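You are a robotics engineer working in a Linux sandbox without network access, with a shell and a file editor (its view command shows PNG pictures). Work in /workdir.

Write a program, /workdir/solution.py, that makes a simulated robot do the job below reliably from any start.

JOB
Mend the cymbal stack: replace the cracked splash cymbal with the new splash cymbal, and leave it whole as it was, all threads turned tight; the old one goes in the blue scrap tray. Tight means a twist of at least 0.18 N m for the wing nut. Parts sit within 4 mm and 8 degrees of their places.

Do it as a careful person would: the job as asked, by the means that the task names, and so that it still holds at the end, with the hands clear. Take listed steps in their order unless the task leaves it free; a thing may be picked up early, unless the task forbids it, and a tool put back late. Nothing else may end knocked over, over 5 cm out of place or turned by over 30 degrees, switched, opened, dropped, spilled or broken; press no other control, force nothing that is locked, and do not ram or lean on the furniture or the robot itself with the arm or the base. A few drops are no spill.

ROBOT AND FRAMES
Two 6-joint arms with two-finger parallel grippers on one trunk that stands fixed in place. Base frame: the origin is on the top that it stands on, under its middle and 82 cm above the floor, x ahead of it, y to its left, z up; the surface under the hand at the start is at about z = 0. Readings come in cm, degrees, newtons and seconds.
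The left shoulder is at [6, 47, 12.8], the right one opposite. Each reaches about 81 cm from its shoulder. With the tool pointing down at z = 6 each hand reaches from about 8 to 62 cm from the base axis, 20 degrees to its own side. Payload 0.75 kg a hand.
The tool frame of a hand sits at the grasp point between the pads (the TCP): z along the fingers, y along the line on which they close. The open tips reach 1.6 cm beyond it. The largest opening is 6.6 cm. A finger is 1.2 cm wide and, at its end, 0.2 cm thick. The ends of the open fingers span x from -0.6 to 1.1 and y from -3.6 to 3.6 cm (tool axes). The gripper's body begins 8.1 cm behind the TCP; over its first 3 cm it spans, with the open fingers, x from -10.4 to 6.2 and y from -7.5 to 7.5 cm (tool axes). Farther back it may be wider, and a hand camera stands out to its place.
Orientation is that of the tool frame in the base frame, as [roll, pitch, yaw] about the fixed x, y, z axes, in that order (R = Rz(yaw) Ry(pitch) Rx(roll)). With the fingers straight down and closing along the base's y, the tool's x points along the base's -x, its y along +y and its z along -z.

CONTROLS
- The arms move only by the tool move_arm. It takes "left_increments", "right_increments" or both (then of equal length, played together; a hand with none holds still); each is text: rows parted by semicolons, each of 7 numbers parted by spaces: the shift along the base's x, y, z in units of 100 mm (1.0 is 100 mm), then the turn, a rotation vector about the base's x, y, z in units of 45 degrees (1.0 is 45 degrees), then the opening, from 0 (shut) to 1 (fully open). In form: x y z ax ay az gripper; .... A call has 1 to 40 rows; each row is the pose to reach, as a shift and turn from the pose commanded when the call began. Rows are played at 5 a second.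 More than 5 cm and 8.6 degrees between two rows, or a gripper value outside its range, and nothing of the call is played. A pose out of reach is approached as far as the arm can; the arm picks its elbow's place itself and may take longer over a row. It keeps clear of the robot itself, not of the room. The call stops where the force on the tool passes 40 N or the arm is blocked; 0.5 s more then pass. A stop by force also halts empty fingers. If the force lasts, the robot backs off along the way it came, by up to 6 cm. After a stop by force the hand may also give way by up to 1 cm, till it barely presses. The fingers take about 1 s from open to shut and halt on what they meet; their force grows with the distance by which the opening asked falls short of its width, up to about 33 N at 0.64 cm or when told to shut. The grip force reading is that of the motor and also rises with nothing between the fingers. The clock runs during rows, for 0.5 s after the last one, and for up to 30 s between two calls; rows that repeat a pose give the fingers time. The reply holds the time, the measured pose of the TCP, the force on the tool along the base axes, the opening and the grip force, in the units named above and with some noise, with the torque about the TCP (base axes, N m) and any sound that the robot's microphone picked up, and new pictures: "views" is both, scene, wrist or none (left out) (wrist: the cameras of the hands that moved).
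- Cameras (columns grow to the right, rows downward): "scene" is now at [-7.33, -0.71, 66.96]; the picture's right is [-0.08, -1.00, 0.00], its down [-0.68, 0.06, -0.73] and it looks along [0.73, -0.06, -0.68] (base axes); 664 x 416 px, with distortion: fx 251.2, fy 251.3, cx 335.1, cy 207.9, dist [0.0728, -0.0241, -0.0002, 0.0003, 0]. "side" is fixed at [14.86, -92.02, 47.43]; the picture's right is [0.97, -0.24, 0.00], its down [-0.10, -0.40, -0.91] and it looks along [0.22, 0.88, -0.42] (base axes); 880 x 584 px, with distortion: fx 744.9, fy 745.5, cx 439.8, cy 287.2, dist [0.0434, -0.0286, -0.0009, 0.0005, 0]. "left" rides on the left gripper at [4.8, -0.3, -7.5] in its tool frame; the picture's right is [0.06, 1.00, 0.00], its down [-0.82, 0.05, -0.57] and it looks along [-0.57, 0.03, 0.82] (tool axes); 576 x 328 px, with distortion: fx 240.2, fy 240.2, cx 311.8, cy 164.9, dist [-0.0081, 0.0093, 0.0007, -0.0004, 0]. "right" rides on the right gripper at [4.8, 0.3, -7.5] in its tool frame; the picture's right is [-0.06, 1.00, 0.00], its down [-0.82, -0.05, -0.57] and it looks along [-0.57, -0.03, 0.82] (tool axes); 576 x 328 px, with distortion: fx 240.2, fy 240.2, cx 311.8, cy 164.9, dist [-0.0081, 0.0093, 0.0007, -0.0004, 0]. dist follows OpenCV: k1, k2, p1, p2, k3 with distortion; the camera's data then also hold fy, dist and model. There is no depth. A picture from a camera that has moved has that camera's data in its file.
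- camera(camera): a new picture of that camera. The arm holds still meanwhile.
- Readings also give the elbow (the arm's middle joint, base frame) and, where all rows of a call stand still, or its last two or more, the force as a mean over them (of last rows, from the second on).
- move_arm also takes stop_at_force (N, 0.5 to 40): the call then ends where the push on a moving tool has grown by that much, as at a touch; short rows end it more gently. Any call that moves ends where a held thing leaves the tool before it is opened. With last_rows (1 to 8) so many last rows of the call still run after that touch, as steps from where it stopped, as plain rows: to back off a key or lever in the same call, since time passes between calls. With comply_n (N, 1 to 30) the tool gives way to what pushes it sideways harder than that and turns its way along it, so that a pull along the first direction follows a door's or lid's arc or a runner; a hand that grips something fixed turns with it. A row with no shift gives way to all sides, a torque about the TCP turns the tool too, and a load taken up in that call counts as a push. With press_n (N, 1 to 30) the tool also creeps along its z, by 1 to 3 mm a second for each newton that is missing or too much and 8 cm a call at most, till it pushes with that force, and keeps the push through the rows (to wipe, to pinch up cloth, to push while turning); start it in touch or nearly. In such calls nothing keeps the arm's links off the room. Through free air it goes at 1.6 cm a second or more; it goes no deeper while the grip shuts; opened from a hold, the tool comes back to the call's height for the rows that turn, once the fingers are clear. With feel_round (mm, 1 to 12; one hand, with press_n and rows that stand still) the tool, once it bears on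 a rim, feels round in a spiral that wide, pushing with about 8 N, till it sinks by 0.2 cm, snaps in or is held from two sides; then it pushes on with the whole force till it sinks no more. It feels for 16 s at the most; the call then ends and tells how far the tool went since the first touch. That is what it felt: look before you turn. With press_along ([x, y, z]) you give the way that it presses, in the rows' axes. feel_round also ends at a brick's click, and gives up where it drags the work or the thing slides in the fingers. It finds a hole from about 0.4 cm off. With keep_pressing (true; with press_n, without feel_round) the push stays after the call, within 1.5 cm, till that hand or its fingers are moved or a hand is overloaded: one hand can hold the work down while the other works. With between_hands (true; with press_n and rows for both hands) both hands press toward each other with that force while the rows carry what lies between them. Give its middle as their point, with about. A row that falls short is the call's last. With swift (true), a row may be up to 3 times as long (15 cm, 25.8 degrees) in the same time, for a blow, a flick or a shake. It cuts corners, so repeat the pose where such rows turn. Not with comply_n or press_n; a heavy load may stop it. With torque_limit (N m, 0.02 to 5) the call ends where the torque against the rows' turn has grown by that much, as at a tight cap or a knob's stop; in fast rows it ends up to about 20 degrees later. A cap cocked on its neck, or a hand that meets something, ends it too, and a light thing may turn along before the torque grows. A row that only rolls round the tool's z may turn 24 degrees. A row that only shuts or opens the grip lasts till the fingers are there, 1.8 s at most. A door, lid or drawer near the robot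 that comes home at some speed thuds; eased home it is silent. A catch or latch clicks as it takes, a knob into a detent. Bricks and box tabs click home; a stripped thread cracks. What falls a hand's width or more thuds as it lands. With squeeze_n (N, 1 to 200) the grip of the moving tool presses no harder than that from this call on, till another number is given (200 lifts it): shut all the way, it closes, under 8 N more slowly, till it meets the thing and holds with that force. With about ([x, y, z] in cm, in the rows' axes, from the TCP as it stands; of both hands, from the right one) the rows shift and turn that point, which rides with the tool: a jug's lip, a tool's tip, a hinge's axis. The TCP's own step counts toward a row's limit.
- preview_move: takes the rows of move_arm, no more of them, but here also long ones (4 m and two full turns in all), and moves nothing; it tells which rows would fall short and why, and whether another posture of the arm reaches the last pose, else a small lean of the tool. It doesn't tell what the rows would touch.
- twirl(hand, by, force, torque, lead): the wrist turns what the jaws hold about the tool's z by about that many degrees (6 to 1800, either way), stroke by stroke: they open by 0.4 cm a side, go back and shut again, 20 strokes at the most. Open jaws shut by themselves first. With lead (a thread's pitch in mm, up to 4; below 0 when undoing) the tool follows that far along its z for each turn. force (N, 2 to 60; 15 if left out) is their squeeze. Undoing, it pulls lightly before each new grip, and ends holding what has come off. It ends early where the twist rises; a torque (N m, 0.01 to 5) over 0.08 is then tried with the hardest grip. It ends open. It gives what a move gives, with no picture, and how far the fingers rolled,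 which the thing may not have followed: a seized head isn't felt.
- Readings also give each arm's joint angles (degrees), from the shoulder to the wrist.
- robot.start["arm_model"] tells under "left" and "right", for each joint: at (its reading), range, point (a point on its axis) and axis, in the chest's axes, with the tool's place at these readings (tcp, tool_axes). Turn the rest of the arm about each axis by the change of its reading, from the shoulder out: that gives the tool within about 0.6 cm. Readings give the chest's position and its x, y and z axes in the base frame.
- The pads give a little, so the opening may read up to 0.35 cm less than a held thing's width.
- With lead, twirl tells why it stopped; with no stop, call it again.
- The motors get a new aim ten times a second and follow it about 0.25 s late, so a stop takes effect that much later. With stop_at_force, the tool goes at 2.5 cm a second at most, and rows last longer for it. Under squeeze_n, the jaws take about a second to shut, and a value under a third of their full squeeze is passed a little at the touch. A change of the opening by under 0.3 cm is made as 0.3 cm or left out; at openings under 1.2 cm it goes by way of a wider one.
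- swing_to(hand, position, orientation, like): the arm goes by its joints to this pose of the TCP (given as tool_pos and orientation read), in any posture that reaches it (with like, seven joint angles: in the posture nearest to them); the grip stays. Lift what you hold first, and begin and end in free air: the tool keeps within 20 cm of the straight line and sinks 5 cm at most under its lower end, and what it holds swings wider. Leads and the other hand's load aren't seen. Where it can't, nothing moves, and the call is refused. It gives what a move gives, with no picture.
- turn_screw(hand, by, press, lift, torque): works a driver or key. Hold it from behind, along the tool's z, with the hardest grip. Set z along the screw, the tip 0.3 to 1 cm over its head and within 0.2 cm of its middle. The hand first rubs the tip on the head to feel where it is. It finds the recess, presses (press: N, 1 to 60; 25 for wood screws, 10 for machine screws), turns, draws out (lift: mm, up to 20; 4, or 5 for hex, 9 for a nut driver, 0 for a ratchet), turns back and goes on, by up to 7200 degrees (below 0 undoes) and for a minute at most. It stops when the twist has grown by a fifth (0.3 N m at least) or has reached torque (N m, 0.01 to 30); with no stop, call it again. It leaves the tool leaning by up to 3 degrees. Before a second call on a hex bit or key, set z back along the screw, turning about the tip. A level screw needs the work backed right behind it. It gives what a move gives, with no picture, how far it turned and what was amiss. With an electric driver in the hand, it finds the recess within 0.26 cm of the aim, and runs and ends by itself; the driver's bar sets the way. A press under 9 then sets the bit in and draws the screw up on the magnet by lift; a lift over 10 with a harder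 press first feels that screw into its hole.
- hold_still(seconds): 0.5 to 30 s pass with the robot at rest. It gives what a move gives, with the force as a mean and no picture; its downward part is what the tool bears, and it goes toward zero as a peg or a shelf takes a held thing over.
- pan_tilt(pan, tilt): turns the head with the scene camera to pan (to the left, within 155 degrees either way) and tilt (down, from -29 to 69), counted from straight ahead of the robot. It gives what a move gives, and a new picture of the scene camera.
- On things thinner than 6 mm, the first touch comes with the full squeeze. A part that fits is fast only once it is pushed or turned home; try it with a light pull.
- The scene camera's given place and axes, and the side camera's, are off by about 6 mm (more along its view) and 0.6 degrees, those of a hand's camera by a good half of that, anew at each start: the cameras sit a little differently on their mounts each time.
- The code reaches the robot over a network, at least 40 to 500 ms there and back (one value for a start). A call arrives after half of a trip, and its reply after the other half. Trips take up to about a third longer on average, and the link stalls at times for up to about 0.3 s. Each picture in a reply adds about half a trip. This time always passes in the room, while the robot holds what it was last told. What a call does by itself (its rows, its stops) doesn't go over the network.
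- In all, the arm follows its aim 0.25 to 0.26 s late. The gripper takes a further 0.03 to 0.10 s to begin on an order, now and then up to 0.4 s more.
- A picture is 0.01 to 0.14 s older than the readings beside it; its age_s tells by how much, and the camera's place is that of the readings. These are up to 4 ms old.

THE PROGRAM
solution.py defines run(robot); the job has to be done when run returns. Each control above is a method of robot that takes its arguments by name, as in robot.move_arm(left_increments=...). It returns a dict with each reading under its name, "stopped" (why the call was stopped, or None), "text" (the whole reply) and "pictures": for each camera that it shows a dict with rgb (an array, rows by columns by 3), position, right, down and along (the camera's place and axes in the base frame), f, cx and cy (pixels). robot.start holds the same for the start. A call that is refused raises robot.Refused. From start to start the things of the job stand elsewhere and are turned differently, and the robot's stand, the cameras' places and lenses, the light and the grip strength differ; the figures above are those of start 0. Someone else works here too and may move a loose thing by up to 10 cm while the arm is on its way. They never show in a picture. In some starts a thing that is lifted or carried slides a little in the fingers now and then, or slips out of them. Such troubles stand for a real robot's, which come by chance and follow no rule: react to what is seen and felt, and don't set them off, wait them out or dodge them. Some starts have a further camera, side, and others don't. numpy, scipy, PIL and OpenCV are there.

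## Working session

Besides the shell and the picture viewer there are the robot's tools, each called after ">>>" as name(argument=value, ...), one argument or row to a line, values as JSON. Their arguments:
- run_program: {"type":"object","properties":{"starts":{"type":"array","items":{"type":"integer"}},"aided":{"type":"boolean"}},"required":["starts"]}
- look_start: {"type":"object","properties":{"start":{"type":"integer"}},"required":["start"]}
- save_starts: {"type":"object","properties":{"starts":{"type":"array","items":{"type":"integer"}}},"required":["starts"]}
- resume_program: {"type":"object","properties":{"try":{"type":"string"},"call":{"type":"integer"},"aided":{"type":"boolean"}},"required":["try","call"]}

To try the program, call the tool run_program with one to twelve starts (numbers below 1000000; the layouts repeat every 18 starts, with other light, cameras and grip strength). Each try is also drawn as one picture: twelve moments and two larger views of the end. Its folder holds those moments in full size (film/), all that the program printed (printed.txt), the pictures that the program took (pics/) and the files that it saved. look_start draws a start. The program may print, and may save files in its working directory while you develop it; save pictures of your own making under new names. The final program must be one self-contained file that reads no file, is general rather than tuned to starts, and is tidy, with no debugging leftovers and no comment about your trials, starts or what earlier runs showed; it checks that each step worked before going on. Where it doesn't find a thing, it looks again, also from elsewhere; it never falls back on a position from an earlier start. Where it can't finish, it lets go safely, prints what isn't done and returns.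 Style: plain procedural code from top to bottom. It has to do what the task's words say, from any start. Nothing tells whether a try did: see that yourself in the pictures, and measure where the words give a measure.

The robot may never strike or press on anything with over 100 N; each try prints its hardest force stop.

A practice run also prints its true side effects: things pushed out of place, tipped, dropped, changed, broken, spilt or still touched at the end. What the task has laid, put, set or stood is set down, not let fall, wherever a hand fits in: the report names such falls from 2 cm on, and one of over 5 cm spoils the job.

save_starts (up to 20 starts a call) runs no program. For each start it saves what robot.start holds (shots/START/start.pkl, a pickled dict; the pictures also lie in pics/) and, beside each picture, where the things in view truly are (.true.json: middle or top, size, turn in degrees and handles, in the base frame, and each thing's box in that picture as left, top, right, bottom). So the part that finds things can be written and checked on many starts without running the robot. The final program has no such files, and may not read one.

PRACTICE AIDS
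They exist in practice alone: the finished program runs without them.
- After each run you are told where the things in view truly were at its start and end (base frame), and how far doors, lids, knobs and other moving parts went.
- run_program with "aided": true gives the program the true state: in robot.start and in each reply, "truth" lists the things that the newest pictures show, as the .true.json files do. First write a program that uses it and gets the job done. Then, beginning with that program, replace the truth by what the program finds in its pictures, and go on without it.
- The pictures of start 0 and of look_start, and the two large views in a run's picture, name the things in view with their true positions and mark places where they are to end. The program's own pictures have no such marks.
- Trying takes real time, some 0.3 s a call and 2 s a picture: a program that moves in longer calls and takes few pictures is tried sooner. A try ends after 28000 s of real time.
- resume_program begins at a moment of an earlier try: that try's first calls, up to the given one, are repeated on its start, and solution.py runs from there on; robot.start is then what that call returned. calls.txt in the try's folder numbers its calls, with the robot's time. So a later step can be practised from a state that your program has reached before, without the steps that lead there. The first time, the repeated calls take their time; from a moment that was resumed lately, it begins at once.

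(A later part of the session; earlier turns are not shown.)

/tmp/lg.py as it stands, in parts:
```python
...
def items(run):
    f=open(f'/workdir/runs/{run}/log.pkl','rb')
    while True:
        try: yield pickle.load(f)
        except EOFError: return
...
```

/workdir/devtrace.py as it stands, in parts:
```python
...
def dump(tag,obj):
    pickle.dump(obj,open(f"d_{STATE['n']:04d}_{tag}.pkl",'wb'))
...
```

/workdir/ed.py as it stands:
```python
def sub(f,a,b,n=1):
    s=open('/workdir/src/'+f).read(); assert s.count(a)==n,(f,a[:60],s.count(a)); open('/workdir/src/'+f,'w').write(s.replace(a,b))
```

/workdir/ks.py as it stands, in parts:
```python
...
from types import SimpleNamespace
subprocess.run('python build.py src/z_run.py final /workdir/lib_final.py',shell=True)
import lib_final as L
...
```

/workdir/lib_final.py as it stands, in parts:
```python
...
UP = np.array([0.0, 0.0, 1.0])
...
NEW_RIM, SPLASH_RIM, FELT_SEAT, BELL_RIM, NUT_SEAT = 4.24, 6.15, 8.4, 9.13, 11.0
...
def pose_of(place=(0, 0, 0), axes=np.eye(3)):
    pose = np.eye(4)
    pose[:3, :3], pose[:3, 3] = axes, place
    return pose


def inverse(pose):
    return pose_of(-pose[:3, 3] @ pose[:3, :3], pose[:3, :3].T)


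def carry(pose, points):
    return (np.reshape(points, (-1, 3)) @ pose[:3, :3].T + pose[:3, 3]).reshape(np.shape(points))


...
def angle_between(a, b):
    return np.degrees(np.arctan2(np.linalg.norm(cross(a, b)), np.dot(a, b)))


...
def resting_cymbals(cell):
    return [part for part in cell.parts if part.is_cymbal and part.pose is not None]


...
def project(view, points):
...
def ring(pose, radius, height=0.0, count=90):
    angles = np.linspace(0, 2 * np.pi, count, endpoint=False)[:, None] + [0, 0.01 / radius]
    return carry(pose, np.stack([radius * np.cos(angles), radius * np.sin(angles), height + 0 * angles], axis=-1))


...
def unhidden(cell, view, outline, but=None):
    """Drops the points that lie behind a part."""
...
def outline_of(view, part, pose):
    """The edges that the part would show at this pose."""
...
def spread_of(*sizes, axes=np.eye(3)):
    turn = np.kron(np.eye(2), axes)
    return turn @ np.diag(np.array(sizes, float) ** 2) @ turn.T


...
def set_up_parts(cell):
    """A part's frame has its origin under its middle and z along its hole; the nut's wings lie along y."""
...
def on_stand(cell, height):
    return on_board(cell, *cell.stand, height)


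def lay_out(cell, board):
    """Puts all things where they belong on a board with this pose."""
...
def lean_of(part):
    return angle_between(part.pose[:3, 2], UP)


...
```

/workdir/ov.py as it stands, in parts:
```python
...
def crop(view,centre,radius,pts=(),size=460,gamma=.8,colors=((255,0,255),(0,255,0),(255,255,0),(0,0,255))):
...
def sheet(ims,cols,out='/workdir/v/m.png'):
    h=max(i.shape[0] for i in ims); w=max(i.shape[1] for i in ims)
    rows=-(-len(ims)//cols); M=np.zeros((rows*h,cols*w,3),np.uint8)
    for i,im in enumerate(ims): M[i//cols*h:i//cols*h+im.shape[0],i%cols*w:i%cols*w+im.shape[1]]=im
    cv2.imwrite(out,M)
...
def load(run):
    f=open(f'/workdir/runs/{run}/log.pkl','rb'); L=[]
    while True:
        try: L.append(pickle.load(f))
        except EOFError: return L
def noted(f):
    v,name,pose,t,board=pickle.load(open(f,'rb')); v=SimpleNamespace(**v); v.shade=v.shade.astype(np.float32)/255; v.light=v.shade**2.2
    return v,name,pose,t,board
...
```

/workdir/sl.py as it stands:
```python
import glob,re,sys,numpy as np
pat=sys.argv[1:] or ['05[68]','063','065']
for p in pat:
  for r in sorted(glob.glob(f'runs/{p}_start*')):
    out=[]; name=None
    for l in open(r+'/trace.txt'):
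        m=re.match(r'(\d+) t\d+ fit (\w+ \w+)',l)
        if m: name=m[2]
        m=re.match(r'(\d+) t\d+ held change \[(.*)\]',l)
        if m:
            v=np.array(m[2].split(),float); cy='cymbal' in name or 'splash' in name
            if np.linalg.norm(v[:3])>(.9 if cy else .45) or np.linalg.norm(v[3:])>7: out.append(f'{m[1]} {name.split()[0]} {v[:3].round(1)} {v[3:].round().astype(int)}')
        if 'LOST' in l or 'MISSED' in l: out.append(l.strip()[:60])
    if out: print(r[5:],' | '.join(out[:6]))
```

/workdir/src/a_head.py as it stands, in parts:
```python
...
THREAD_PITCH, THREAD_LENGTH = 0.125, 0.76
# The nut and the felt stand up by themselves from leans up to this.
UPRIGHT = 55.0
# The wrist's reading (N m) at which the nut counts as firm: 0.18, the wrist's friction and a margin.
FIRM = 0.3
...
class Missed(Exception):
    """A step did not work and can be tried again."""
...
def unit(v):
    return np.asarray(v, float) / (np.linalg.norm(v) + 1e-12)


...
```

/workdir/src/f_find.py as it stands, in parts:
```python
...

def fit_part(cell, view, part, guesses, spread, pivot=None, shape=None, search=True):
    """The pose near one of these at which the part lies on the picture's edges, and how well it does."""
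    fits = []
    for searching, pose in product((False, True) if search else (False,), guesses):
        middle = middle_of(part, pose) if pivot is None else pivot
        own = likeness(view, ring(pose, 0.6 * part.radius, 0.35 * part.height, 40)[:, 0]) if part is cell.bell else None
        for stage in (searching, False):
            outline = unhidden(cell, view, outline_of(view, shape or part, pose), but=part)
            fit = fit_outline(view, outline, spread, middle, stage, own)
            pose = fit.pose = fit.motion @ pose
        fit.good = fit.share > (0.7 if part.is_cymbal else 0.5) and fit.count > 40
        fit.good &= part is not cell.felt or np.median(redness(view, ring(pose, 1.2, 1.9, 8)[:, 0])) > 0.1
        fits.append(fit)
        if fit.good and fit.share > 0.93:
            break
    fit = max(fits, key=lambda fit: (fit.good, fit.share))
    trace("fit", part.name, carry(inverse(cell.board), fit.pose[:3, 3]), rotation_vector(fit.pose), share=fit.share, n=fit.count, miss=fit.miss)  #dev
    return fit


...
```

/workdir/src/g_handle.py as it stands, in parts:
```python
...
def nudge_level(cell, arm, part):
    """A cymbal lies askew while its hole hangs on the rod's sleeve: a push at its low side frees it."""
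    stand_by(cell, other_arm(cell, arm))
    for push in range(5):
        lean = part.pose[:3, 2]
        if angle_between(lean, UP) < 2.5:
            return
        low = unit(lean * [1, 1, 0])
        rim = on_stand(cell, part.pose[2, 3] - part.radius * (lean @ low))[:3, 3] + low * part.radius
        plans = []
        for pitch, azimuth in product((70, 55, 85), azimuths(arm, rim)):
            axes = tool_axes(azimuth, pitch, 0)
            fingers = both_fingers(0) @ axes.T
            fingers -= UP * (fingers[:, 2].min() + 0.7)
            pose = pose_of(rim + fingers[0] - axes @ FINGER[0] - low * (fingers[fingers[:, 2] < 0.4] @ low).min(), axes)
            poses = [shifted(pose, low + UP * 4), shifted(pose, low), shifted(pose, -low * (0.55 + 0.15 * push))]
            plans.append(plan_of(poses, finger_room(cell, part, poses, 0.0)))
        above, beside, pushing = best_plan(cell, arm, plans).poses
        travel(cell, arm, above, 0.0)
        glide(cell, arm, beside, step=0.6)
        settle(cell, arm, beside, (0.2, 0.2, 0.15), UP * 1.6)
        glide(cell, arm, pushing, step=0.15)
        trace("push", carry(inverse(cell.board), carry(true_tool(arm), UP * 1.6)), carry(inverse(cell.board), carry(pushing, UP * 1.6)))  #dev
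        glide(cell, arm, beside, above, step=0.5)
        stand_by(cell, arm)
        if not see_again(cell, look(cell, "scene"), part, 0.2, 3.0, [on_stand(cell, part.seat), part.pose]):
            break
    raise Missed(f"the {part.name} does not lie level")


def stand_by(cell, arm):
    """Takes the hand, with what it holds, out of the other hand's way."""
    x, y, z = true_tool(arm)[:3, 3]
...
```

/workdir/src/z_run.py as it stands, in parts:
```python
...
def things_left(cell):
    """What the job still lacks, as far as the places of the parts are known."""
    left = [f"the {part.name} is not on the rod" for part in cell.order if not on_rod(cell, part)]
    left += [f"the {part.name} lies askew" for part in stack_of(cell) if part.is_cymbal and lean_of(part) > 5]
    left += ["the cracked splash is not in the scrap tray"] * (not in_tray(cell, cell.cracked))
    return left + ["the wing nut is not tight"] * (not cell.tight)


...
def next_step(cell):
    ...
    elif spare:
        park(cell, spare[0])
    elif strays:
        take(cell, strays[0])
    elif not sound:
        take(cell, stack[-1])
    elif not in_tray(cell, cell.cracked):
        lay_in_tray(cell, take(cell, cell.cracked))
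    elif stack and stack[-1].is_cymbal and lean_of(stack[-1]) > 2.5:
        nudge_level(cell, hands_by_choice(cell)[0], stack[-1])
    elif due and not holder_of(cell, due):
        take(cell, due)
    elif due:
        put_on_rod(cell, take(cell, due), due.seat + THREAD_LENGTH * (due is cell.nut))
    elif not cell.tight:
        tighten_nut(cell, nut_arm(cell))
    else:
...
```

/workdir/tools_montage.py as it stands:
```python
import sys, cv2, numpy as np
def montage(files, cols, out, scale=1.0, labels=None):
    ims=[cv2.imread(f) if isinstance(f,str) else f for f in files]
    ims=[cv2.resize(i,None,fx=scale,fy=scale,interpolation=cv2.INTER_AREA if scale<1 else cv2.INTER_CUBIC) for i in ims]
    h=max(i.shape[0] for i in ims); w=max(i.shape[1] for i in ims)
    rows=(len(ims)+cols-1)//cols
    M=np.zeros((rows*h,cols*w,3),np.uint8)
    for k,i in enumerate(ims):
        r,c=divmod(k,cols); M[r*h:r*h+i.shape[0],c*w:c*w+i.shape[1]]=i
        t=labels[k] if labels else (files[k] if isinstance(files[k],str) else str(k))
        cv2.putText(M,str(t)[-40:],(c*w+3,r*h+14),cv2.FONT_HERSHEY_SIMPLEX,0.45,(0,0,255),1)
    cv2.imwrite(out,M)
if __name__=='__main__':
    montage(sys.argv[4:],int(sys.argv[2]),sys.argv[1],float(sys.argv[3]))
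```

>>> run_program(
  starts=[158,159,160,161,162,163,164,165,166,167,168,169],
  aided=true,
)

```text
start 158: the program ran to its end; ended at 995 s after 483 calls; force stops 0; side effects: none; picture: runs/075_start158/film.png
truly, at the start (base frame, cm): new splash cymbal middle [34.3, 31.0, 5.4], turned -90.0 degrees; bell cymbal middle [33.3, 5.0, 10.0], turned -90.0 degrees; wing nut middle [33.3, 5.0, 12.4], turned -90.0 degrees; cracked splash cymbal middle [33.3, 5.0, 7.2], turned -90.0 degrees; scrap top [30.8, -20.0, 1.2], turned -90.0 degrees; blue scrap tray middle [30.8, -20.0, 2.2], turned -90.0 degrees; cymbal stand middle [33.3, 5.0, 6.9], turned -90.0 degrees; cymbal board middle [30.8, 4.5, 3.8], turned -90.0 degrees; cymbal leaflet middle [57.3, 10.3, 13.3], turned -89.0 degrees
truly, at the end (base frame, cm): new splash cymbal middle [33.3, 5.1, 7.2], turned -57.0 degrees; bell cymbal middle [33.4, 5.0, 10.0], turned -80.0 degrees; wing nut middle [33.3, 5.0, 12.3], turned 124.0 degrees; cracked splash cymbal middle [29.3, -19.3, 2.4], turned -103.0 degrees; scrap top [30.8, -20.0, 1.2], turned -90.0 degrees; blue scrap tray middle [30.8, -20.0, 2.2], turned -90.0 degrees; cymbal stand middle [33.3, 5.0, 6.9], turned -90.0 degrees; cymbal board middle [30.8, 4.5, 3.8], turned -90.0 degrees
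Done: the new splash is on the stack, the wing nut is tight, the cracked splash is in the tray.

start 159: the program ran to its end; ended at 1032 s after 487 calls; force stops 0; side effects: none; picture: runs/075_start159/film.png
truly, at the start (base frame, cm): new splash cymbal middle [39.3, 21.0, 5.4], turned -90.0 degrees; bell cymbal middle [38.3, -5.0, 10.0], turned -90.0 degrees; wing nut middle [38.3, -5.0, 12.4], turned -90.0 degrees; cracked splash cymbal middle [38.3, -5.0, 7.2], turned -90.0 degrees; scrap top [35.8, -30.0, 1.2], turned -90.0 degrees; cymbal stand middle [38.3, -5.0, 6.9], turned -90.0 degrees; cymbal board middle [35.8, -5.5, 3.8], turned -90.0 degrees; blue scrap tray middle [35.8, -30.0, 2.2], turned -90.0 degrees; cymbal leaflet middle [63.4, 2.6, 13.3], turned -90.0 degrees
truly, at the end (base frame, cm): new splash cymbal middle [38.2, -4.9, 7.2], turned -58.0 degrees; thick felt middle [38.3, -5.1, 9.5], turned -148.0 degrees; bell cymbal middle [38.2, -5.1, 10.0], turned -86.0 degrees; wing nut middle [38.3, -5.0, 12.3], turned 11.0 degrees; cracked splash cymbal middle [37.4, -28.9, 2.4], turned -78.0 degrees; scrap top [35.8, -30.0, 1.2], turned -90.0 degrees; blue scrap tray middle [35.8, -30.0, 2.2], turned -90.0 degrees; cymbal stand middle [38.3, -5.0, 6.9], turned -90.0 degrees; cymbal board middle [35.8, -5.5, 3.8], turned -90.0 degrees
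Done: the new splash is on the stack, the wing nut is tight, the cracked splash is in the tray.

start 160: the program ran to its end; ended at 920 s after 447 calls; force stops 0; side effects: none; picture: runs/075_start160/film.png
truly, at the start (base frame, cm): new splash cymbal middle [34.3, 21.0, 5.4], turned -90.0 degrees; bell cymbal middle [33.3, -5.0, 10.0], turned -90.0 degrees; wing nut middle [33.3, -5.0, 12.4], turned -90.0 degrees; cracked splash cymbal middle [33.3, -5.0, 7.2], turned -90.0 degrees; scrap top [30.8, -30.0, 1.2], turned -90.0 degrees; cymbal stand middle [33.3, -5.0, 6.9], turned -90.0 degrees; blue scrap tray middle [30.8, -30.0, 2.2], turned -90.0 degrees; cymbal board middle [30.8, -5.5, 3.8], turned -90.0 degrees; cymbal leaflet middle [57.7, -3.8, 13.3], turned -92.0 degrees
truly, at the end (base frame, cm): new splash cymbal middle [33.2, -4.9, 7.2], turned -53.0 degrees; thick felt middle [33.3, -5.0, 9.5], turned -174.0 degrees; bell cymbal middle [33.2, -5.1, 10.0], turned -82.0 degrees; wing nut middle [33.3, -5.0, 12.3], turned 58.0 degrees; cracked splash cymbal middle [29.3, -29.0, 2.4], turned -102.0 degrees; scrap top [30.8, -30.0, 1.2], turned -90.0 degrees; blue scrap tray middle [30.8, -30.0, 2.2], turned -90.0 degrees; cymbal stand middle [33.3, -5.0, 6.9], turned -90.0 degrees; cymbal board middle [30.8, -5.5, 3.8], turned -90.0 degrees
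Done: the new splash is on the stack, the wing nut is tight, the cracked splash is in the tray.

start 161: the program ran to its end; ended at 1917 s after 785 calls; force stops 0; side effects: none; picture: runs/075_start161/film.png
truly, at the start (base frame, cm): new splash cymbal middle [34.3, 31.0, 5.4], turned -90.0 degrees; bell cymbal middle [33.3, 5.0, 10.0], turned -90.0 degrees; wing nut middle [33.3, 5.0, 12.4], turned -90.0 degrees; cracked splash cymbal middle [33.3, 5.0, 7.2], turned -90.0 degrees; scrap top [30.8, -20.0, 1.2], turned -90.0 degrees; cymbal stand middle [33.3, 5.0, 6.9], turned -90.0 degrees; blue scrap tray middle [30.8, -20.0, 2.2], turned -90.0 degrees; cymbal board middle [30.8, 4.5, 3.8], turned -90.0 degrees; cymbal leaflet middle [56.4, 4.2, 13.3], turned -90.0 degrees
truly, at the end (base frame, cm): new splash cymbal middle [33.4, 5.0, 7.2], turned -67.0 degrees; thick felt middle [33.4, 4.9, 9.6], turned -140.0 degrees; bell cymbal middle [33.5, 5.0, 10.0], turned 19.0 degrees; wing nut middle [20.1, -1.7, 2.2], turned 146.0 degrees; cracked splash cymbal middle [29.3, -19.3, 2.4], turned -105.0 degrees; scrap top [30.8, -20.0, 1.2], turned -90.0 degrees; blue scrap tray middle [30.8, -20.0, 2.2], turned -90.0 degrees; cymbal stand middle [33.4, 5.0, 6.9], turned -90.0 degrees; cymbal board middle [30.8, 4.5, 3.8], turned -90.0 degrees
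Setback: the bell cymbal does not lie level.
Setback: the bell cymbal does not lie level.
Setback: the bell cymbal does not lie level.
Setback: the bell cymbal does not lie level.
Setback: the bell cymbal does not lie level.
Setback: the bell cymbal does not lie level.
Setback: the bell cymbal does not lie level.
Setback: the bell cymbal does not lie level.
Setback: the bell cymbal does not lie level.
Setback: the bell cymbal does not lie level.
Setback: the bell cymbal does not lie level.
Setback: the bell cymbal does not lie level.
Setback: the bell cymbal does not lie level.
Setback: the bell cymbal does not lie level.
Setback: the bell cymbal does not lie level.
Setback: the bell cymbal does not lie level.
Stopped, because too many steps went wrong. Not done: the wing nut is not on the rod; the wing nut is not tight.

start 162: the program ran to its end; ended at 942 s after 453 calls; force stops 0; side effects: none; picture: runs/075_start162/film.png
truly, at the start (base frame, cm): new splash cymbal middle [39.3, 16.0, 5.4], turned -90.0 degrees; bell cymbal middle [38.3, -10.0, 10.0], turned -90.0 degrees; wing nut middle [38.3, -10.0, 12.4], turned -90.0 degrees; cracked splash cymbal middle [38.3, -10.0, 7.2], turned -90.0 degrees; scrap top [35.8, -35.0, 1.2], turned -90.0 degrees; blue scrap tray middle [35.8, -35.0, 2.2], turned -90.0 degrees; cymbal stand middle [38.3, -10.0, 6.9], turned -90.0 degrees; cymbal board middle [35.8, -10.5, 3.8], turned -90.0 degrees; cymbal leaflet middle [61.7, -15.8, 13.3], turned -88.0 degrees
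truly, at the end (base frame, cm): new splash cymbal middle [38.2, -9.9, 7.2], turned -99.0 degrees; thick felt middle [38.2, -10.0, 9.5], turned -157.0 degrees; bell cymbal middle [38.2, -10.1, 10.0], turned -144.0 degrees; wing nut middle [38.2, -10.0, 12.3], turned 58.0 degrees; cracked splash cymbal middle [37.1, -34.8, 2.4], turned -71.0 degrees; scrap top [35.8, -35.0, 1.2], turned -90.0 degrees; blue scrap tray middle [35.8, -35.0, 2.2], turned -90.0 degrees; cymbal stand middle [38.2, -10.0, 6.9], turned -89.0 degrees; cymbal board middle [35.8, -10.5, 3.8], turned -90.0 degrees
Done: the new splash is on the stack, the wing nut is tight, the cracked splash is in the tray.

start 163: the program ran to its end; ended at 1010 s after 489 calls; force stops 0; side effects: none; picture: runs/075_start163/film.png
truly, at the start (base frame, cm): new splash cymbal middle [39.3, 36.0, 5.4], turned -90.0 degrees; bell cymbal middle [38.3, 10.0, 10.0], turned -90.0 degrees; wing nut middle [38.3, 10.0, 12.4], turned -90.0 degrees; cracked splash cymbal middle [38.3, 10.0, 7.2], turned -90.0 degrees; scrap top [35.8, -15.0, 1.2], turned -90.0 degrees; cymbal stand middle [38.3, 10.0, 6.9], turned -90.0 degrees; cymbal board middle [35.8, 9.5, 3.8], turned -90.0 degrees; blue scrap tray middle [35.8, -15.0, 2.2], turned -90.0 degrees; cymbal leaflet middle [62.7, 6.3, 13.3], turned -89.0 degrees
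truly, at the end (base frame, cm): new splash cymbal middle [38.2, 10.2, 7.2], turned -90.0 degrees; bell cymbal middle [38.2, 10.0, 10.0], turned -79.0 degrees; wing nut middle [38.2, 10.1, 12.3], turned 130.0 degrees; cracked splash cymbal middle [34.3, -14.4, 2.4], turned -105.0 degrees; scrap top [35.8, -15.0, 1.2], turned -90.0 degrees; blue scrap tray middle [35.8, -15.0, 2.2], turned -90.0 degrees; cymbal stand middle [38.2, 10.1, 6.9], turned -90.0 degrees; cymbal board middle [35.8, 9.5, 3.8], turned -90.0 degrees
Done: the new splash is on the stack, the wing nut is tight, the cracked splash is in the tray.

start 164: the program ran to its end; ended at 944 s after 458 calls; force stops 0; side effects: none; picture: runs/075_start164/film.png
truly, at the start (base frame, cm): new splash cymbal middle [29.3, 26.0, 5.4], turned -90.0 degrees; bell cymbal middle [28.3, 0.0, 10.0], turned -90.0 degrees; wing nut middle [28.3, 0.0, 12.4], turned -90.0 degrees; cracked splash cymbal middle [28.3, 0.0, 7.2], turned -90.0 degrees; scrap top [25.8, -25.0, 1.2], turned -90.0 degrees; cymbal stand middle [28.3, 0.0, 6.9], turned -90.0 degrees; cymbal leaflet middle [52.1, -0.6, 13.3], turned -90.0 degrees; cymbal board middle [25.8, -0.5, 3.8], turned -90.0 degrees; blue scrap tray middle [25.8, -25.0, 2.2], turned -90.0 degrees
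truly, at the end (base frame, cm): new splash cymbal middle [28.2, 0.2, 7.2], turned -75.0 degrees; bell cymbal middle [28.1, 0.0, 10.0], turned -73.0 degrees; wing nut middle [28.3, 0.1, 12.3], turned 116.0 degrees; cracked splash cymbal middle [27.4, -25.8, 2.4], turned -55.0 degrees; scrap top [25.8, -25.0, 1.2], turned -90.0 degrees; blue scrap tray middle [25.8, -25.0, 2.2], turned -90.0 degrees
Done: the new splash is on the stack, the wing nut is tight, the cracked splash is in the tray.

start 165: the program ran to its end; ended at 1061 s after 483 calls; force stops 0; side effects: none; picture: runs/075_start165/film.png
truly, at the start (base frame, cm): new splash cymbal middle [39.3, 21.0, 5.4], turned -90.0 degrees; bell cymbal middle [38.3, -5.0, 10.0], turned -90.0 degrees; wing nut middle [38.3, -5.0, 12.4], turned -90.0 degrees; cracked splash cymbal middle [38.3, -5.0, 7.2], turned -90.0 degrees; scrap top [35.8, -30.0, 1.2], turned -90.0 degrees; cymbal stand middle [38.3, -5.0, 6.9], turned -90.0 degrees; blue scrap tray middle [35.8, -30.0, 2.2], turned -90.0 degrees; cymbal board middle [35.8, -5.5, 3.8], turned -90.0 degrees; cymbal leaflet middle [62.1, -7.3, 13.3], turned -88.0 degrees
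truly, at the end (base frame, cm): new splash cymbal middle [38.3, -4.8, 7.2], turned -59.0 degrees; thick felt middle [38.4, -4.9, 9.5], turned -157.0 degrees; bell cymbal middle [38.3, -5.0, 10.0], turned -88.0 degrees; wing nut middle [38.3, -4.9, 12.3], turned 63.0 degrees; cracked splash cymbal middle [37.4, -29.2, 2.4], turned -75.0 degrees; scrap top [35.9, -30.0, 1.2], turned -90.0 degrees; blue scrap tray middle [35.9, -30.0, 2.2], turned -90.0 degrees; cymbal stand middle [38.3, -4.9, 6.9], turned -90.0 degrees; cymbal board middle [35.8, -5.5, 3.8], turned -90.0 degrees
Done: the new splash is on the stack, the wing nut is tight, the cracked splash is in the tray.

start 166: the program ran to its end; ended at 984 s after 472 calls; force stops 0; side effects: none; picture: runs/075_start166/film.png
truly, at the start (base frame, cm): new splash cymbal middle [29.3, 26.0, 5.4], turned -90.0 degrees; bell cymbal middle [28.3, 0.0, 10.0], turned -90.0 degrees; wing nut middle [28.3, 0.0, 12.4], turned -90.0 degrees; cracked splash cymbal middle [28.3, 0.0, 7.2], turned -90.0 degrees; scrap top [25.8, -25.0, 1.2], turned -90.0 degrees; cymbal stand middle [28.3, 0.0, 6.9], turned -90.0 degrees; blue scrap tray middle [25.8, -25.0, 2.2], turned -90.0 degrees; cymbal board middle [25.8, -0.5, 3.8], turned -90.0 degrees; cymbal leaflet middle [52.8, 3.2, 13.3], turned -92.0 degrees
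truly, at the end (base frame, cm): new splash cymbal middle [28.2, 0.2, 7.2], turned -55.0 degrees; bell cymbal middle [28.2, 0.0, 10.0], turned -74.0 degrees; wing nut middle [28.3, 0.1, 12.3], turned 119.0 degrees; cracked splash cymbal middle [27.2, -24.6, 2.4], turned -61.0 degrees; scrap top [25.8, -25.0, 1.2], turned -90.0 degrees; blue scrap tray middle [25.8, -25.0, 2.2], turned -90.0 degrees
Done: the new splash is on the stack, the wing nut is tight, the cracked splash is in the tray.

start 167: the program ran to its end; ended at 1103 s after 485 calls; force stops 0; side effects: none; picture: runs/075_start167/film.png
truly, at the start (base frame, cm): new splash cymbal middle [29.3, 26.0, 5.4], turned -90.0 degrees; bell cymbal middle [28.3, 0.0, 10.0], turned -90.0 degrees; wing nut middle [28.3, 0.0, 12.4], turned -90.0 degrees; cracked splash cymbal middle [28.3, 0.0, 7.2], turned -90.0 degrees; scrap top [25.8, -25.0, 1.2], turned -90.0 degrees; cymbal stand middle [28.3, 0.0, 6.9], turned -90.0 degrees; blue scrap tray middle [25.8, -25.0, 2.2], turned -90.0 degrees; cymbal leaflet middle [51.4, 3.1, 13.3], turned -89.0 degrees; cymbal board middle [25.8, -0.5, 3.8], turned -90.0 degrees
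truly, at the end (base frame, cm): new splash cymbal middle [28.3, 0.2, 7.2], turned -75.0 degrees; bell cymbal middle [28.2, 0.0, 10.0], turned -76.0 degrees; wing nut middle [28.3, 0.0, 12.3], turned 116.0 degrees; cracked splash cymbal middle [27.3, -25.8, 2.4], turned -54.0 degrees; scrap top [25.8, -25.0, 1.2], turned -90.0 degrees; blue scrap tray middle [25.8, -25.0, 2.2], turned -90.0 degrees
Done: the new splash is on the stack, the wing nut is tight, the cracked splash is in the tray.

start 168: the program ran to its end; ended at 954 s after 485 calls; force stops 0; side effects: none; picture: runs/075_start168/film.png
truly, at the start (base frame, cm): new splash cymbal middle [29.3, 26.0, 5.4], turned -90.0 degrees; bell cymbal middle [28.3, 0.0, 10.0], turned -90.0 degrees; wing nut middle [28.3, 0.0, 12.4], turned -90.0 degrees; cracked splash cymbal middle [28.3, 0.0, 7.2], turned -90.0 degrees; scrap top [25.8, -25.0, 1.2], turned -90.0 degrees; blue scrap tray middle [25.8, -25.0, 2.2], turned -90.0 degrees; cymbal stand middle [28.3, 0.0, 6.9], turned -90.0 degrees; cymbal leaflet middle [51.3, -0.6, 13.3], turned -89.0 degrees; cymbal board middle [25.8, -0.5, 3.8], turned -90.0 degrees
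truly, at the end (base frame, cm): new splash cymbal middle [28.2, 0.1, 7.2], turned -67.0 degrees; bell cymbal middle [28.2, -0.1, 10.0], turned -74.0 degrees; wing nut middle [28.3, 0.0, 12.3], turned 120.0 degrees; cracked splash cymbal middle [27.4, -25.7, 2.4], turned -55.0 degrees; scrap top [25.8, -25.0, 1.2], turned -90.0 degrees; blue scrap tray middle [25.8, -25.0, 2.2], turned -90.0 degrees
Done: the new splash is on the stack, the wing nut is tight, the cracked splash is in the tray.

start 169: the program ran to its end; ended at 1007 s after 468 calls; force stops 0; side effects: none; picture: runs/075_start169/film.png
truly, at the start (base frame, cm): new splash cymbal middle [29.3, 26.0, 5.4], turned -90.0 degrees; bell cymbal middle [28.3, 0.0, 10.0], turned -90.0 degrees; wing nut middle [28.3, 0.0, 12.4], turned -90.0 degrees; cracked splash cymbal middle [28.3, 0.0, 7.2], turned -90.0 degrees; scrap top [25.8, -25.0, 1.2], turned -90.0 degrees; cymbal stand middle [28.3, 0.0, 6.9], turned -90.0 degrees; cymbal board middle [25.8, -0.5, 3.8], turned -90.0 degrees; blue scrap tray middle [25.8, -25.0, 2.2], turned -90.0 degrees; cymbal leaflet middle [52.1, -6.9, 13.3], turned -90.0 degrees
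truly, at the end (base frame, cm): new splash cymbal middle [28.2, 0.1, 7.2], turned -65.0 degrees; thick felt middle [28.3, 0.0, 9.5], turned 98.0 degrees; bell cymbal middle [28.3, -0.1, 10.0], turned -75.0 degrees; wing nut middle [28.3, 0.0, 12.3], turned 64.0 degrees; cracked splash cymbal middle [26.6, -23.9, 2.4], turned -72.0 degrees; scrap top [25.8, -25.0, 1.2], turned -90.0 degrees; blue scrap tray middle [25.8, -25.0, 2.2], turned -90.0 degrees
Setback: the red felt is not where it was.
Done: the new splash is on the stack, the wing nut is tight, the cracked splash is in the tray.
```

```bash
cd /workdir; n=$(grep -n MISSED runs/075_start161/trace.txt | head -1 | cut -d: -f1); sed -n "$((n-48)),$((n+22))p" runs/075_start161/trace.txt | cut -c1-190
```

```text
255 t573 fit red felt [-0.19  0.07 12.1 ] [  1.19   0.07 -55.76] share=0.69 n=69 miss=0.54
255 t573 fit red felt [-0.17  0.04 12.08] [  0.94   0.17 -55.73] share=0.76 n=84 miss=0.47
255 t573 fit red felt [-0.15  0.02 12.06] [  0.73   0.24 -55.74] share=0.91 n=89 miss=0.37
255 t573 fit red felt [-0.13 -0.01 12.04] [  0.32   0.28 -55.52] share=0.98 n=100 miss=0.22
255 t573 fit red felt [-0.1  -0.05 12.01] [  0.09   0.09 -55.46] share=0.99 n=97 miss=0.23
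255 t573 fit red felt [-0.1  -0.06 12.  ] [ -0.13   0.28 -55.39] share=0.90 n=86 miss=0.35
255 t573 fit red felt [-0.09 -0.09 11.98] [ -0.26   0.37 -55.26] share=0.83 n=83 miss=0.45
255 t573 fit red felt [-0.1  -0.12 11.97] [ -0.82   0.63 -54.97] share=0.70 n=74 miss=0.52
255 t573 fit red felt [-0.14 -0.11 11.99] [ -1.18   0.86 -54.89] share=0.68 n=67 miss=0.54
255 t573 NOTE held red felt true [-0.1  0.  13.3] tilt 0 yaw -168.00 err [-0.03 -0.02 -0.04]
255 t573 held change [-0.   -0.    0.    0.14  0.02  0.27]
255 t573 entry [-0.13 -0.01 12.04] [ 0.4 -1.   3. ]
256 t577 lowest [0.01 0.06 8.38] [ 1.  -0.9  3.5]
259 t581 fit red felt [-0.04  0.01  8.36] [  0.01   0.26 -56.63] share=0.95 n=143 miss=0.17
259 t581 NOTE again red felt true [0.  0.  9.6] tilt 0 yaw -168.00 err [-0.03  0.01 -0.02]
259 t581 STEP ['new splash', 'red felt'] lost [] held [None, 'bell cymbal']
260 t584 plan right {'room': np.float64(2.1224461548406035)}
266 t601 fit bell cymbal [-0.53 -0.55 12.38] [-17.09   9.1  -27.69] share=0.91 n=118 miss=0.19
266 t601 NOTE held bell cymbal true [-0.5 -0.3 13.4] tilt 19 yaw -76.00 err [ 0.18 -0.03 -0.12]
266 t601 held change [ 0.07  0.11 -0.04 -1.38 -0.6   1.29]
269 t604 fit bell cymbal [-0.37 -0.61  9.99] [-19.41   8.32 -27.43] share=0.88 n=114 miss=0.22
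269 t604 NOTE held bell cymbal true [-0.3 -0.3 11. ] tilt 21 yaw -76.00 err [ 0.14 -0.04 -0.12]
269 t604 held change [-0.01 -0.01  0.02  0.47  0.15 -0.24]
269 t604 entry [ 0.01 -0.11 11.63] [0.3 0.3 2.8]
270 t606 lowest [ 0.01 -0.03 11.32] [0.6 1.1 3.5]
274 t613 fit bell cymbal [-0.18 -0.11  9.39] [ 2.88 -4.53  0.35] share=0.86 n=74 miss=0.25
274 t613 NOTE again bell cymbal true [-0.1 -0.1 10.2] tilt 6 yaw -78.00 err [-0.15 -0.06  0.13]
274 t613 STEP ['new splash', 'red felt', 'bell cymbal'] lost [] held [None, None]
277 t626 plan left {'room': np.float64(3.467402474323028)}
281 t637 push [-6.12 -4.2   8.09] [-5.74 -4.27  8.46]
284 t644 fit bell cymbal [ 0.14 -0.12  9.13] [-0.76 -3.81  0.33] share=0.93 n=139 miss=0.30
284 t644 NOTE again bell cymbal true [-0.1 -0.1 10. ] tilt 0 yaw -77.00 err [ 0.18 -0.01  0.08]
284 t644 plan left {'room': np.float64(3.344675908279865)}
287 t654 push [-7.15  0.9   8.4 ] [-6.73  0.93  8.38]
290 t661 fit bell cymbal [ 0.26 -0.1   9.16] [-1.   -2.78  0.33] share=0.93 n=140 miss=0.27
290 t661 NOTE again bell cymbal true [ 0.1 -0.1 10. ] tilt 0 yaw -75.00 err [0.12 0.02 0.1 ]
290 t661 plan left {'room': np.float64(3.7491219368185966)}
293 t670 push [-6.72  1.9   8.4 ] [-6.39  1.91  8.52]
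296 t676 fit bell cymbal [ 0.26 -0.08  9.16] [-0.81 -2.92  0.33] share=0.93 n=139 miss=0.27
296 t676 NOTE again bell cymbal true [ 0.1  0.  10. ] tilt 0 yaw -74.00 err [ 0.12 -0.07  0.1 ]
296 t676 plan left {'room': np.float64(3.606673381251963)}
299 t686 push [-7.02  1.17  8.37] [-6.36  1.36  8.51]
302 t693 fit bell cymbal [ 0.27 -0.04  9.15] [-0.49 -2.84  0.33] share=0.95 n=142 miss=0.27
302 t693 NOTE again bell cymbal true [ 0.1  0.  10. ] tilt 0 yaw -72.00 err [ 0.12 -0.03  0.1 ]
302 t693 plan left {'room': np.float64(3.5182486150983587)}
305 t703 push [-7.12  0.38  8.38] [-6.3   0.66  8.52]
308 t709 fit bell cymbal [ 0.28 -0.03  9.14] [-0.44 -2.93  0.33] share=0.95 n=142 miss=0.26
308 t709 NOTE again bell cymbal true [ 0.1  0.  10. ] tilt 0 yaw -69.00 err [ 0.13 -0.02  0.09]
308 t709 MISSED the bell cymbal does not lie level
308 t709 STAND [0. 0.] [0. 0.]
309 t709 stand [0.09 0.07] share=0.95 n=169
309 t709 STEP ['new splash', 'red felt', 'bell cymbal'] lost [] held [None, None]
309 t709 plan left {'room': np.float64(3.8018287925165444)}
312 t718 push [-7.2   0.55  8.53] [-6.91  0.61  8.5 ]
315 t725 fit bell cymbal [ 0.27 -0.    9.16] [-0.64 -2.77  0.33] share=0.95 n=142 miss=0.27
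315 t725 NOTE again bell cymbal true [ 0.1  0.  10. ] tilt 0 yaw -68.00 err [0.12 0.01 0.11]
315 t725 plan left {'room': np.float64(3.8779150075364734)}
318 t734 push [-6.96  1.05  8.58] [-6.7   1.15  8.54]
321 t741 fit bell cymbal [ 0.28 -0.    9.16] [-0.64 -2.94  0.33] share=0.95 n=143 miss=0.28
321 t741 NOTE again bell cymbal true [ 0.1  0.  10. ] tilt 0 yaw -68.00 err [0.13 0.01 0.1 ]
321 t741 plan left {'room': np.float64(3.707342537320899)}
324 t751 push [-6.99  0.87  8.49] [-6.57  1.01  8.51]
327 t757 fit bell cymbal [0.3  0.03 9.13] [-0.47 -2.9   0.33] share=0.94 n=141 miss=0.27
327 t757 NOTE again bell cymbal true [ 0.1  0.  10. ] tilt 0 yaw -67.00 err [0.15 0.04 0.08]
327 t757 plan left {'room': np.float64(3.5472177130415368)}
330 t767 push [-7.06  0.46  8.48] [-6.46  0.61  8.49]
333 t774 fit bell cymbal [0.32 0.06 9.09] [-0.61 -2.92  0.33] share=0.95 n=142 miss=0.27
333 t774 NOTE again bell cymbal true [ 0.1  0.1 10. ] tilt 0 yaw -65.00 err [ 0.17 -0.03  0.03]
333 t774 plan left {'room': np.float64(3.3462739801735326)}
336 t784 push [-7.    0.73  8.35] [-6.28  0.9   8.44]
339 t790 fit bell cymbal [0.33 0.06 9.08] [-0.47 -2.9   0.33] share=0.94 n=141 miss=0.28
```

```bash
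cd /workdir && cat > /tmp/t1.py <<'EOF'
import sys,os; sys.path.insert(0,'/workdir'); os.chdir('/tmp')
from ov import *
import collections
R=collections.defaultdict(list); files=collections.defaultdict(list)
for run in sorted(glob.glob('/workdir/runs/0[67]*')):
    for f in sorted(glob.glob(run+'/n_*again*')):
        v,name,pose,t,board=pickle.load(open(f,'rb'))
        if name not in ('bell cymbal','new splash') or t is None or pose is None: continue
        loc=carry(inverse(board),pose[:3,3])
        if np.hypot(*loc[:2])>1.5 or abs(t['centre'][2]-pose[2,3]-1)>1: continue
        cam='head' if v['shade'].shape[1]!=576 else 'hand'
        R[name,cam].append((angle_between(pose[:3,2],UP),t['tilt'],pose[2,3],t['centre'][2])); files[name,cam].append(f)
for k,r in R.items():
    r=np.array(r); lv=r[r[:,1]==0]
    print(k,len(r),'level: n',len(lv),'est pct',np.percentile(lv[:,0],[50,90,99,100]).round(1))
    print('   tilted (est,true,z,truez):',[tuple(x.round(1).tolist()) for x in r[r[:,1]>0]][:60])
    print('   worst',[(files[k][i].split('/')[-2][4:],files[k][i].split('/')[-1][2:6],round(r[i,0],1)) for i in np.argsort(-r[:,0]*(r[:,1]==0))[:200] if '161' not in files[k][i].split('/')[-2]][:6])
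pickle.dump((dict(R),dict(files)),open('/tmp/tilt.pkl','wb'))
EOF
python /tmp/t1.py | cut -c1-1500
```

```text
('bell cymbal', 'head') 188 level: n 175 est pct [2.2 2.9 3.7 4.1]
   tilted (est,true,z,truez): [(5.7, 6.0, 9.2, 10.2), (5.8, 6.0, 9.1, 10.2), (6.1, 6.0, 9.1, 10.2), (5.5, 5.0, 9.1, 10.2), (5.5, 6.0, 9.1, 10.2), (6.4, 6.0, 9.1, 10.2), (6.3, 6.0, 9.1, 10.2), (5.4, 5.0, 9.1, 10.2), (6.1, 5.0, 9.0, 10.2), (6.2, 6.0, 9.0, 10.2), (6.4, 6.0, 9.1, 10.2), (6.5, 6.0, 9.0, 10.2), (6.3, 6.0, 9.0, 10.2)]
   worst [('start158', '0483', np.float64(4.1)), ('start100', '0455', np.float64(3.7)), ('start158', '0292', np.float64(3.5)), ('start107', '0319', np.float64(3.2)), ('start143', '0309', np.float64(2.9)), ('start140', '0581', np.float64(2.7))]
('new splash', 'head') 60 level: n 60 est pct [0.2 0.5 0.8 0.9]
   tilted (est,true,z,truez): []
   worst [('start141', '0522', np.float64(0.9)), ('start159', '0487', np.float64(0.7)), ('start135', '0523', np.float64(0.7)), ('start131', '0489', np.float64(0.7)), ('start149', '0472', np.float64(0.6)), ('start125', '0459', np.float64(0.5))]
('bell cymbal', 'hand') 119 level: n 87 est pct [0.1 0.3 0.5 0.5]
   tilted (est,true,z,truez): [(5.5, 6.0, 9.3, 10.2), (5.6, 6.0, 9.2, 10.2), (5.4, 6.0, 9.3, 10.2), (6.0, 6.0, 9.3, 10.2), (5.9, 6.0, 9.3, 10.2), (5.8, 6.0, 9.3, 10.2), (5.7, 6.0, 9.3, 10.2), (5.7, 5.0, 9.4, 10.2), (5.7, 6.0, 9.3, 10.2), (5.4, 5.0, 9.4, 10.2), (5.8, 6.0, 9.4, 10.2), (5.8, 6.0, 9.3, 10.2), (5.6, 6.0, 9.2, 10.2), (6.1, 6.0, 9.3, 10.2), (5.5, 6.0, 9.3, 10.2), (5.8, 6.0, 9.3, 10.2), (5.5, 5.0, 9.3, 10.2), (5.7, 5.0, 9.3, 10.2), (5.9, 5.0, 9.3, 10.2), (5.9, 6.0, 9.3, 10.2), (5.7, 5.0, 9.3, 10.2), (6.0, 6.0, 9.3, 10.2), (5.4, 5.0, 9.4, 10.2), (5.8, 6.0, 9.3, 10.2), (5.7, 5.0, 9.3, 10.2), (5.5, 5.0, 9.3, 10.2), (5.4, 6.0, 9.3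, 10.2), (6.0, 6.0, 9.3, 10.2), (5.4, 6.0, 9.4, 10.2), (5.7, 5.0, 9.3, 10.2), (5.3, 5.0, 9.3, 10.2), (6.0, 6.0, 9.3, 10.2)]
   worst [('start126', '0312', np.float64(0.5)), ('start164', '0266', np.float64(0.5)), ('start117', '0283', np.float64(0.4)), ('start136', '0150', np.float64(0.4)), ('start160', '0150', np.float64(0.4)), ('start124', '0154', np.float64(0.4))]
('new splash', 'hand') 59 level: n 59 est pct [0.1 0.2 0.2 0.2]
   tilted (est,true,z,truez): []
   worst [('start107', '0271', np.float64(0.2)), ('start136', '0234', np.float64(0.2)), ('start162', '0233', np.float64(0.2)), ('start121', '0250', np.float64(0.2)), ('start117', '0246', np.float64(0.2)), ('start118', '0236', np.float64(0.2))]
```

```bash
cd /workdir && cat > /tmp/t2.py <<'EOF'
import sys,os; sys.path.insert(0,'/workdir'); os.chdir('/tmp')
from ov import *
R,F=pickle.load(open('/tmp/tilt.pkl','rb')); k=('bell cymbal','head'); r=np.array(R[k]); c=SimpleNamespace(); set_up_parts(c)
idx=[i for i in np.argsort(-r[:,0]*(r[:,1]==0)) if '161' not in F[k][i].split('/')[-2]][:5]+[i for i in range(len(r)) if '161' in F[k][i].split('/')[-2]][3:4]
ims=[]
for row in (0,1):
  for i in idx:
    v,name,pose,t,board=noted(F[k][i]); level=pose_of([*board[:2,3],BELL_RIM])
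    im=crop(v,pose[:3,3],9,[ring(pose,7,count=60),ring(level,7,count=60)] if row else [],300); cv2.putText(im,F[k][i].split('/')[-2]+' %.1f'%r[i,0],(2,10),0,.4,(0,255,255),1); ims.append(im)
sheet(ims,6)
other=r[[ '161' not in f.split('/')[-2] for f in F[k]]]; print(np.percentile(other[other[:,1]==0][:,0],[25,50,75,90]))
EOF
python /tmp/t2.py
```

```text
[0.2  0.4  1.06 2.1 ]
```

View /workdir/v/m.png

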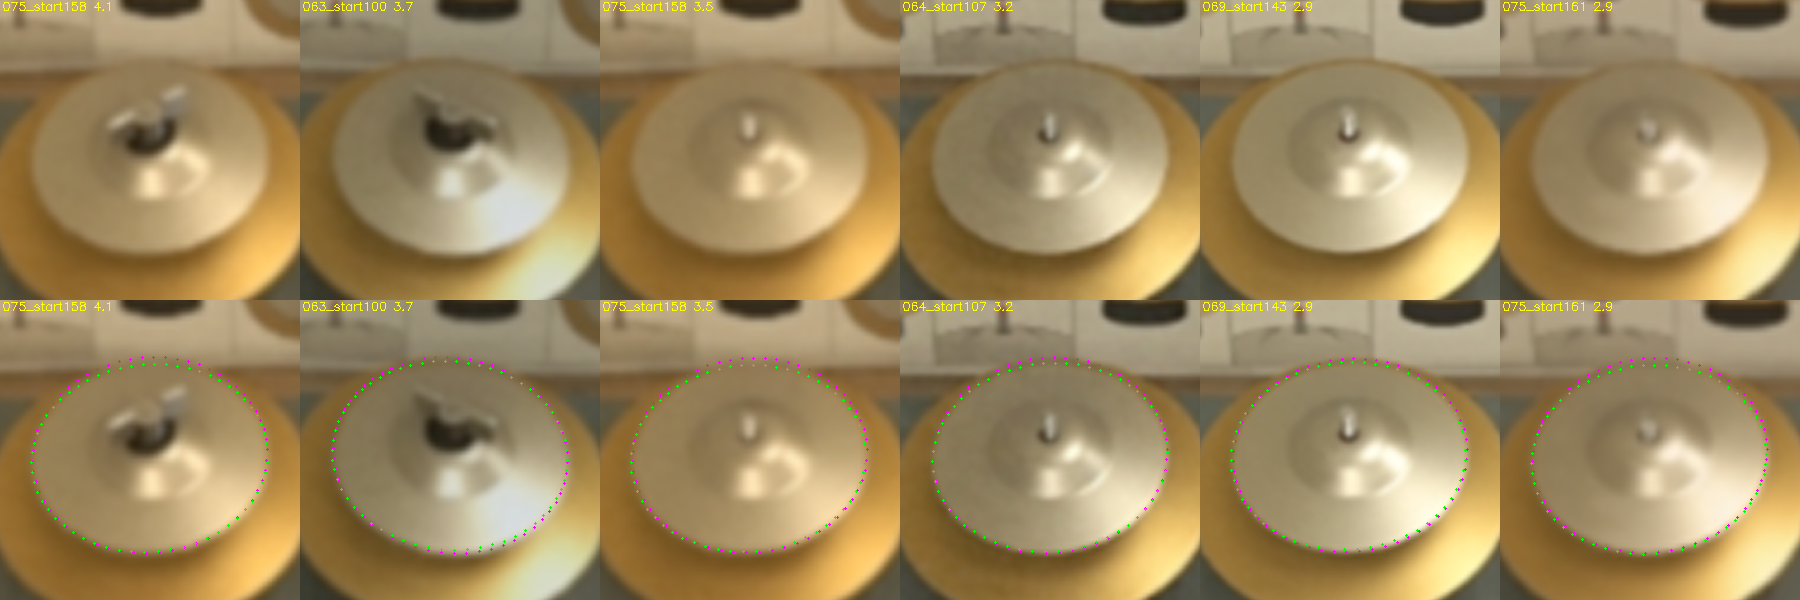

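```bash
cd /workdir && python - <<'EOF'
from ed import sub
sub('f_find.py','''def fit_part(cell, view, part, guesses, spread, pivot=None, shape=None, search=True):
''','''def distinct(cell, view, outline, part):
    """Drops the points of a cymbal's outline that are hidden, or could be mistaken for another cymbal's rim."""
    outline = unhidden(cell, view, outline, but=part)
    for other in resting_cymbals(cell) if part.is_cymbal else []:
        if other is not part:
            rim = project(view, ring(other.pose, other.radius, count=400)[:, 0])
            outline = outline[np.linalg.norm(project(view, outline[:, :1]) - rim, axis=2).min(axis=1) > 3.5]
    return outline


def fit_part(cell, view, part, guesses, spread, pivot=None, shape=None, search=True):
''')
sub('f_find.py','''            outline = unhidden(cell, view, outline_of(view, shape or part, pose), but=part)
''','''            outline = distinct(cell, view, outline_of(view, shape or part, pose), part)
''')
EOF
./mk; cat > /tmp/t3.py <<'EOF'
import sys,os; sys.path.insert(0,'/workdir'); os.chdir('/tmp')
from ov import *
S.note=lambda *a,**k:None; S.trace=lambda *a,**k:None
R,F=pickle.load(open('/tmp/tilt.pkl','rb'))
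for k in (('bell cymbal','head'),('new splash','head')):
  out=[];n161=0
  for f,r in zip(F[k],R[k]):
    if '161' in f.split('/')[-2]:
        n161+=1
        if n161>6: continue
    v,name,pose,t,board=noted(f); c=SimpleNamespace(arms={}); set_up_parts(c); lay_out(c,board); c.new.pose=on_stand(c,SPLASH_RIM); c.cracked.pose=c.tray@pose_of(UP*1.2); c.nut.pose=None
    part=c.bell if k[0][0]=='b' else c.new
    fit=fit_part(c,v,part,[on_stand(c,part.seat)]+([pose] if r[1] else []),spread_of(.2,.2,.2,3,3,.01))
    out.append((angle_between(fit.pose[:3,2],UP),r[1],r[0],fit.share,fit.count))
  out=np.array(out); lv=out[out[:,1]==0]
  print(k,'level new',np.percentile(lv[:,0],[50,75,90,99,100]).round(1),'old',np.percentile(lv[:,2],[50,75,90,99,100]).round(1),'share min',out[:,3].min().round(2),'count min',out[:,4].min())
  print('  tilted',out[out[:,1]>0][:,0].round(1))
EOF
python /tmp/t3.py
```

```text
('bell cymbal', 'head') level new [0.4 0.4 0.7 1.  1.1] old [0.4 1.1 2.8 3.9 4.1] share min 0.91 count min 78.0
  tilted [5.2 5.2 4.9 4.9 4.8 5.9 5.5 5.1 5.4 5.9 5.4 5.1 5.2]
('new splash', 'head') level new [0.2 0.3 0.5 0.6 0.6] old [0.2 0.3 0.5 0.8 0.9] share min 0.94 count min 105.0
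  tilted []
```

```bash
cd /workdir && python - <<'EOF'
from ed import sub
sub('a_head.py','''# The nut and the felt stand up by themselves from leans up to this.
UPRIGHT = 55.0
''','''# The nut and the felt stand up by themselves from leans up to UPRIGHT. A cymbal on the rod leans less than ASKEW.
UPRIGHT, ASKEW = 55.0, 3.0
''')
s=open('src/z_run.py').read()
print(s.count('lean_of(part) > 5'),s.count('lean_of(stack[-1]) > 2.5'))
s=s.replace('lean_of(part) > 5','lean_of(part) > ASKEW').replace('lean_of(stack[-1]) > 2.5','lean_of(stack[-1]) > ASKEW')
open('src/z_run.py','w').write(s)
sub('g_handle.py','''        lean = part.pose[:3, 2]
        if angle_between(lean, UP) < 2.5:
            return
        low = unit(lean * [1, 1, 0])
''','''        lean = part.pose[:3, 2]
        low = unit(lean * [1, 1, 0])
''')
sub('g_handle.py','''[on_stand(cell, part.seat), part.pose]):
            break
    raise Missed(f"the {part.name} does not lie level")
''','''[on_stand(cell, part.seat), part.pose]):
            break
        if lean_of(part) < ASKEW:
            return
    part.pose = None
    raise Missed(f"the {part.name} does not lie level")
''')
EOF
./mk; ./tr 075_start161 STEP | sed -n 14,18p | cut -c1-120; python sl.py 075 | cut -c1-200 | grep -v start161; grep -c push runs/07[45]*/trace.txt | tr '\n' ' ' | sed 's/runs\///g; s/\/trace.txt//g'
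```

```text
2 1
309 t709 STEP ['new', 'felt', 'bell'] lost [] held [None, None]
340 t790 STEP ['new', 'felt', 'bell'] lost [] held [None, None]
371 t870 STEP ['new', 'felt', 'bell'] lost [] held [None, None]
402 t950 STEP ['new', 'felt', 'bell'] lost [] held [None, None]
433 t1028 STEP ['new', 'felt', 'bell'] lost [] held [None, None]
075_start162 220 new [ 0.2 -0.4  1.2] [ 2  1 -1]
075_start163 185 red [-0.1 -0.1  0.3] [1 7 0]
075_start167 187 red [-0.1  0.   0.5] [ 0 -3  0]
075_start169 231 t554 MISSED the red felt is not where it was
074_start146:1 074_start147:0 074_start148:1 074_start149:0 074_start150:1 074_start151:1 074_start152:1 074_start153:2 074_start154:0 074_start155:1 074_start156:2 074_start157:1 075_start158:2 075_start159:1 075_start160:0 075_start161:80 075_start162:0 075_start163:1 075_start164:0 075_start165:1 075_start166:0 075_start167:0 075_start168:0 075_start169:2 
```

>>> resume_program(
  try="075_start161",
  call=274,
  aided=true,
)

```text
start 161: the program ran to its end; ended at 998 s after 220 calls; force stops 0; side effects: none; picture: runs/076_start161/film.png
truly, at the start (base frame, cm): new splash cymbal middle [34.3, 31.0, 5.4], turned -90.0 degrees; bell cymbal middle [33.3, 5.0, 10.0], turned -90.0 degrees; wing nut middle [33.3, 5.0, 12.4], turned -90.0 degrees; cracked splash cymbal middle [33.3, 5.0, 7.2], turned -90.0 degrees; scrap top [30.8, -20.0, 1.2], turned -90.0 degrees; cymbal stand middle [33.3, 5.0, 6.9], turned -90.0 degrees; blue scrap tray middle [30.8, -20.0, 2.2], turned -90.0 degrees; cymbal board middle [30.8, 4.5, 3.8], turned -90.0 degrees; cymbal leaflet middle [56.4, 4.2, 13.3], turned -90.0 degrees
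truly, at the end (base frame, cm): new splash cymbal middle [33.3, 5.2, 7.2], turned -77.0 degrees; bell cymbal middle [33.3, 5.0, 10.0], turned -79.0 degrees; wing nut middle [33.3, 5.0, 12.3], turned 88.0 degrees; cracked splash cymbal middle [29.3, -19.3, 2.4], turned -105.0 degrees; scrap top [30.8, -20.0, 1.2], turned -90.0 degrees; blue scrap tray middle [30.8, -20.0, 2.2], turned -90.0 degrees; cymbal stand middle [33.3, 5.0, 6.9], turned -90.0 degrees; cymbal board middle [30.8, 4.5, 3.8], turned -90.0 degrees
Done: the new splash is on the stack, the wing nut is tight, the cracked splash is in the tray.
```

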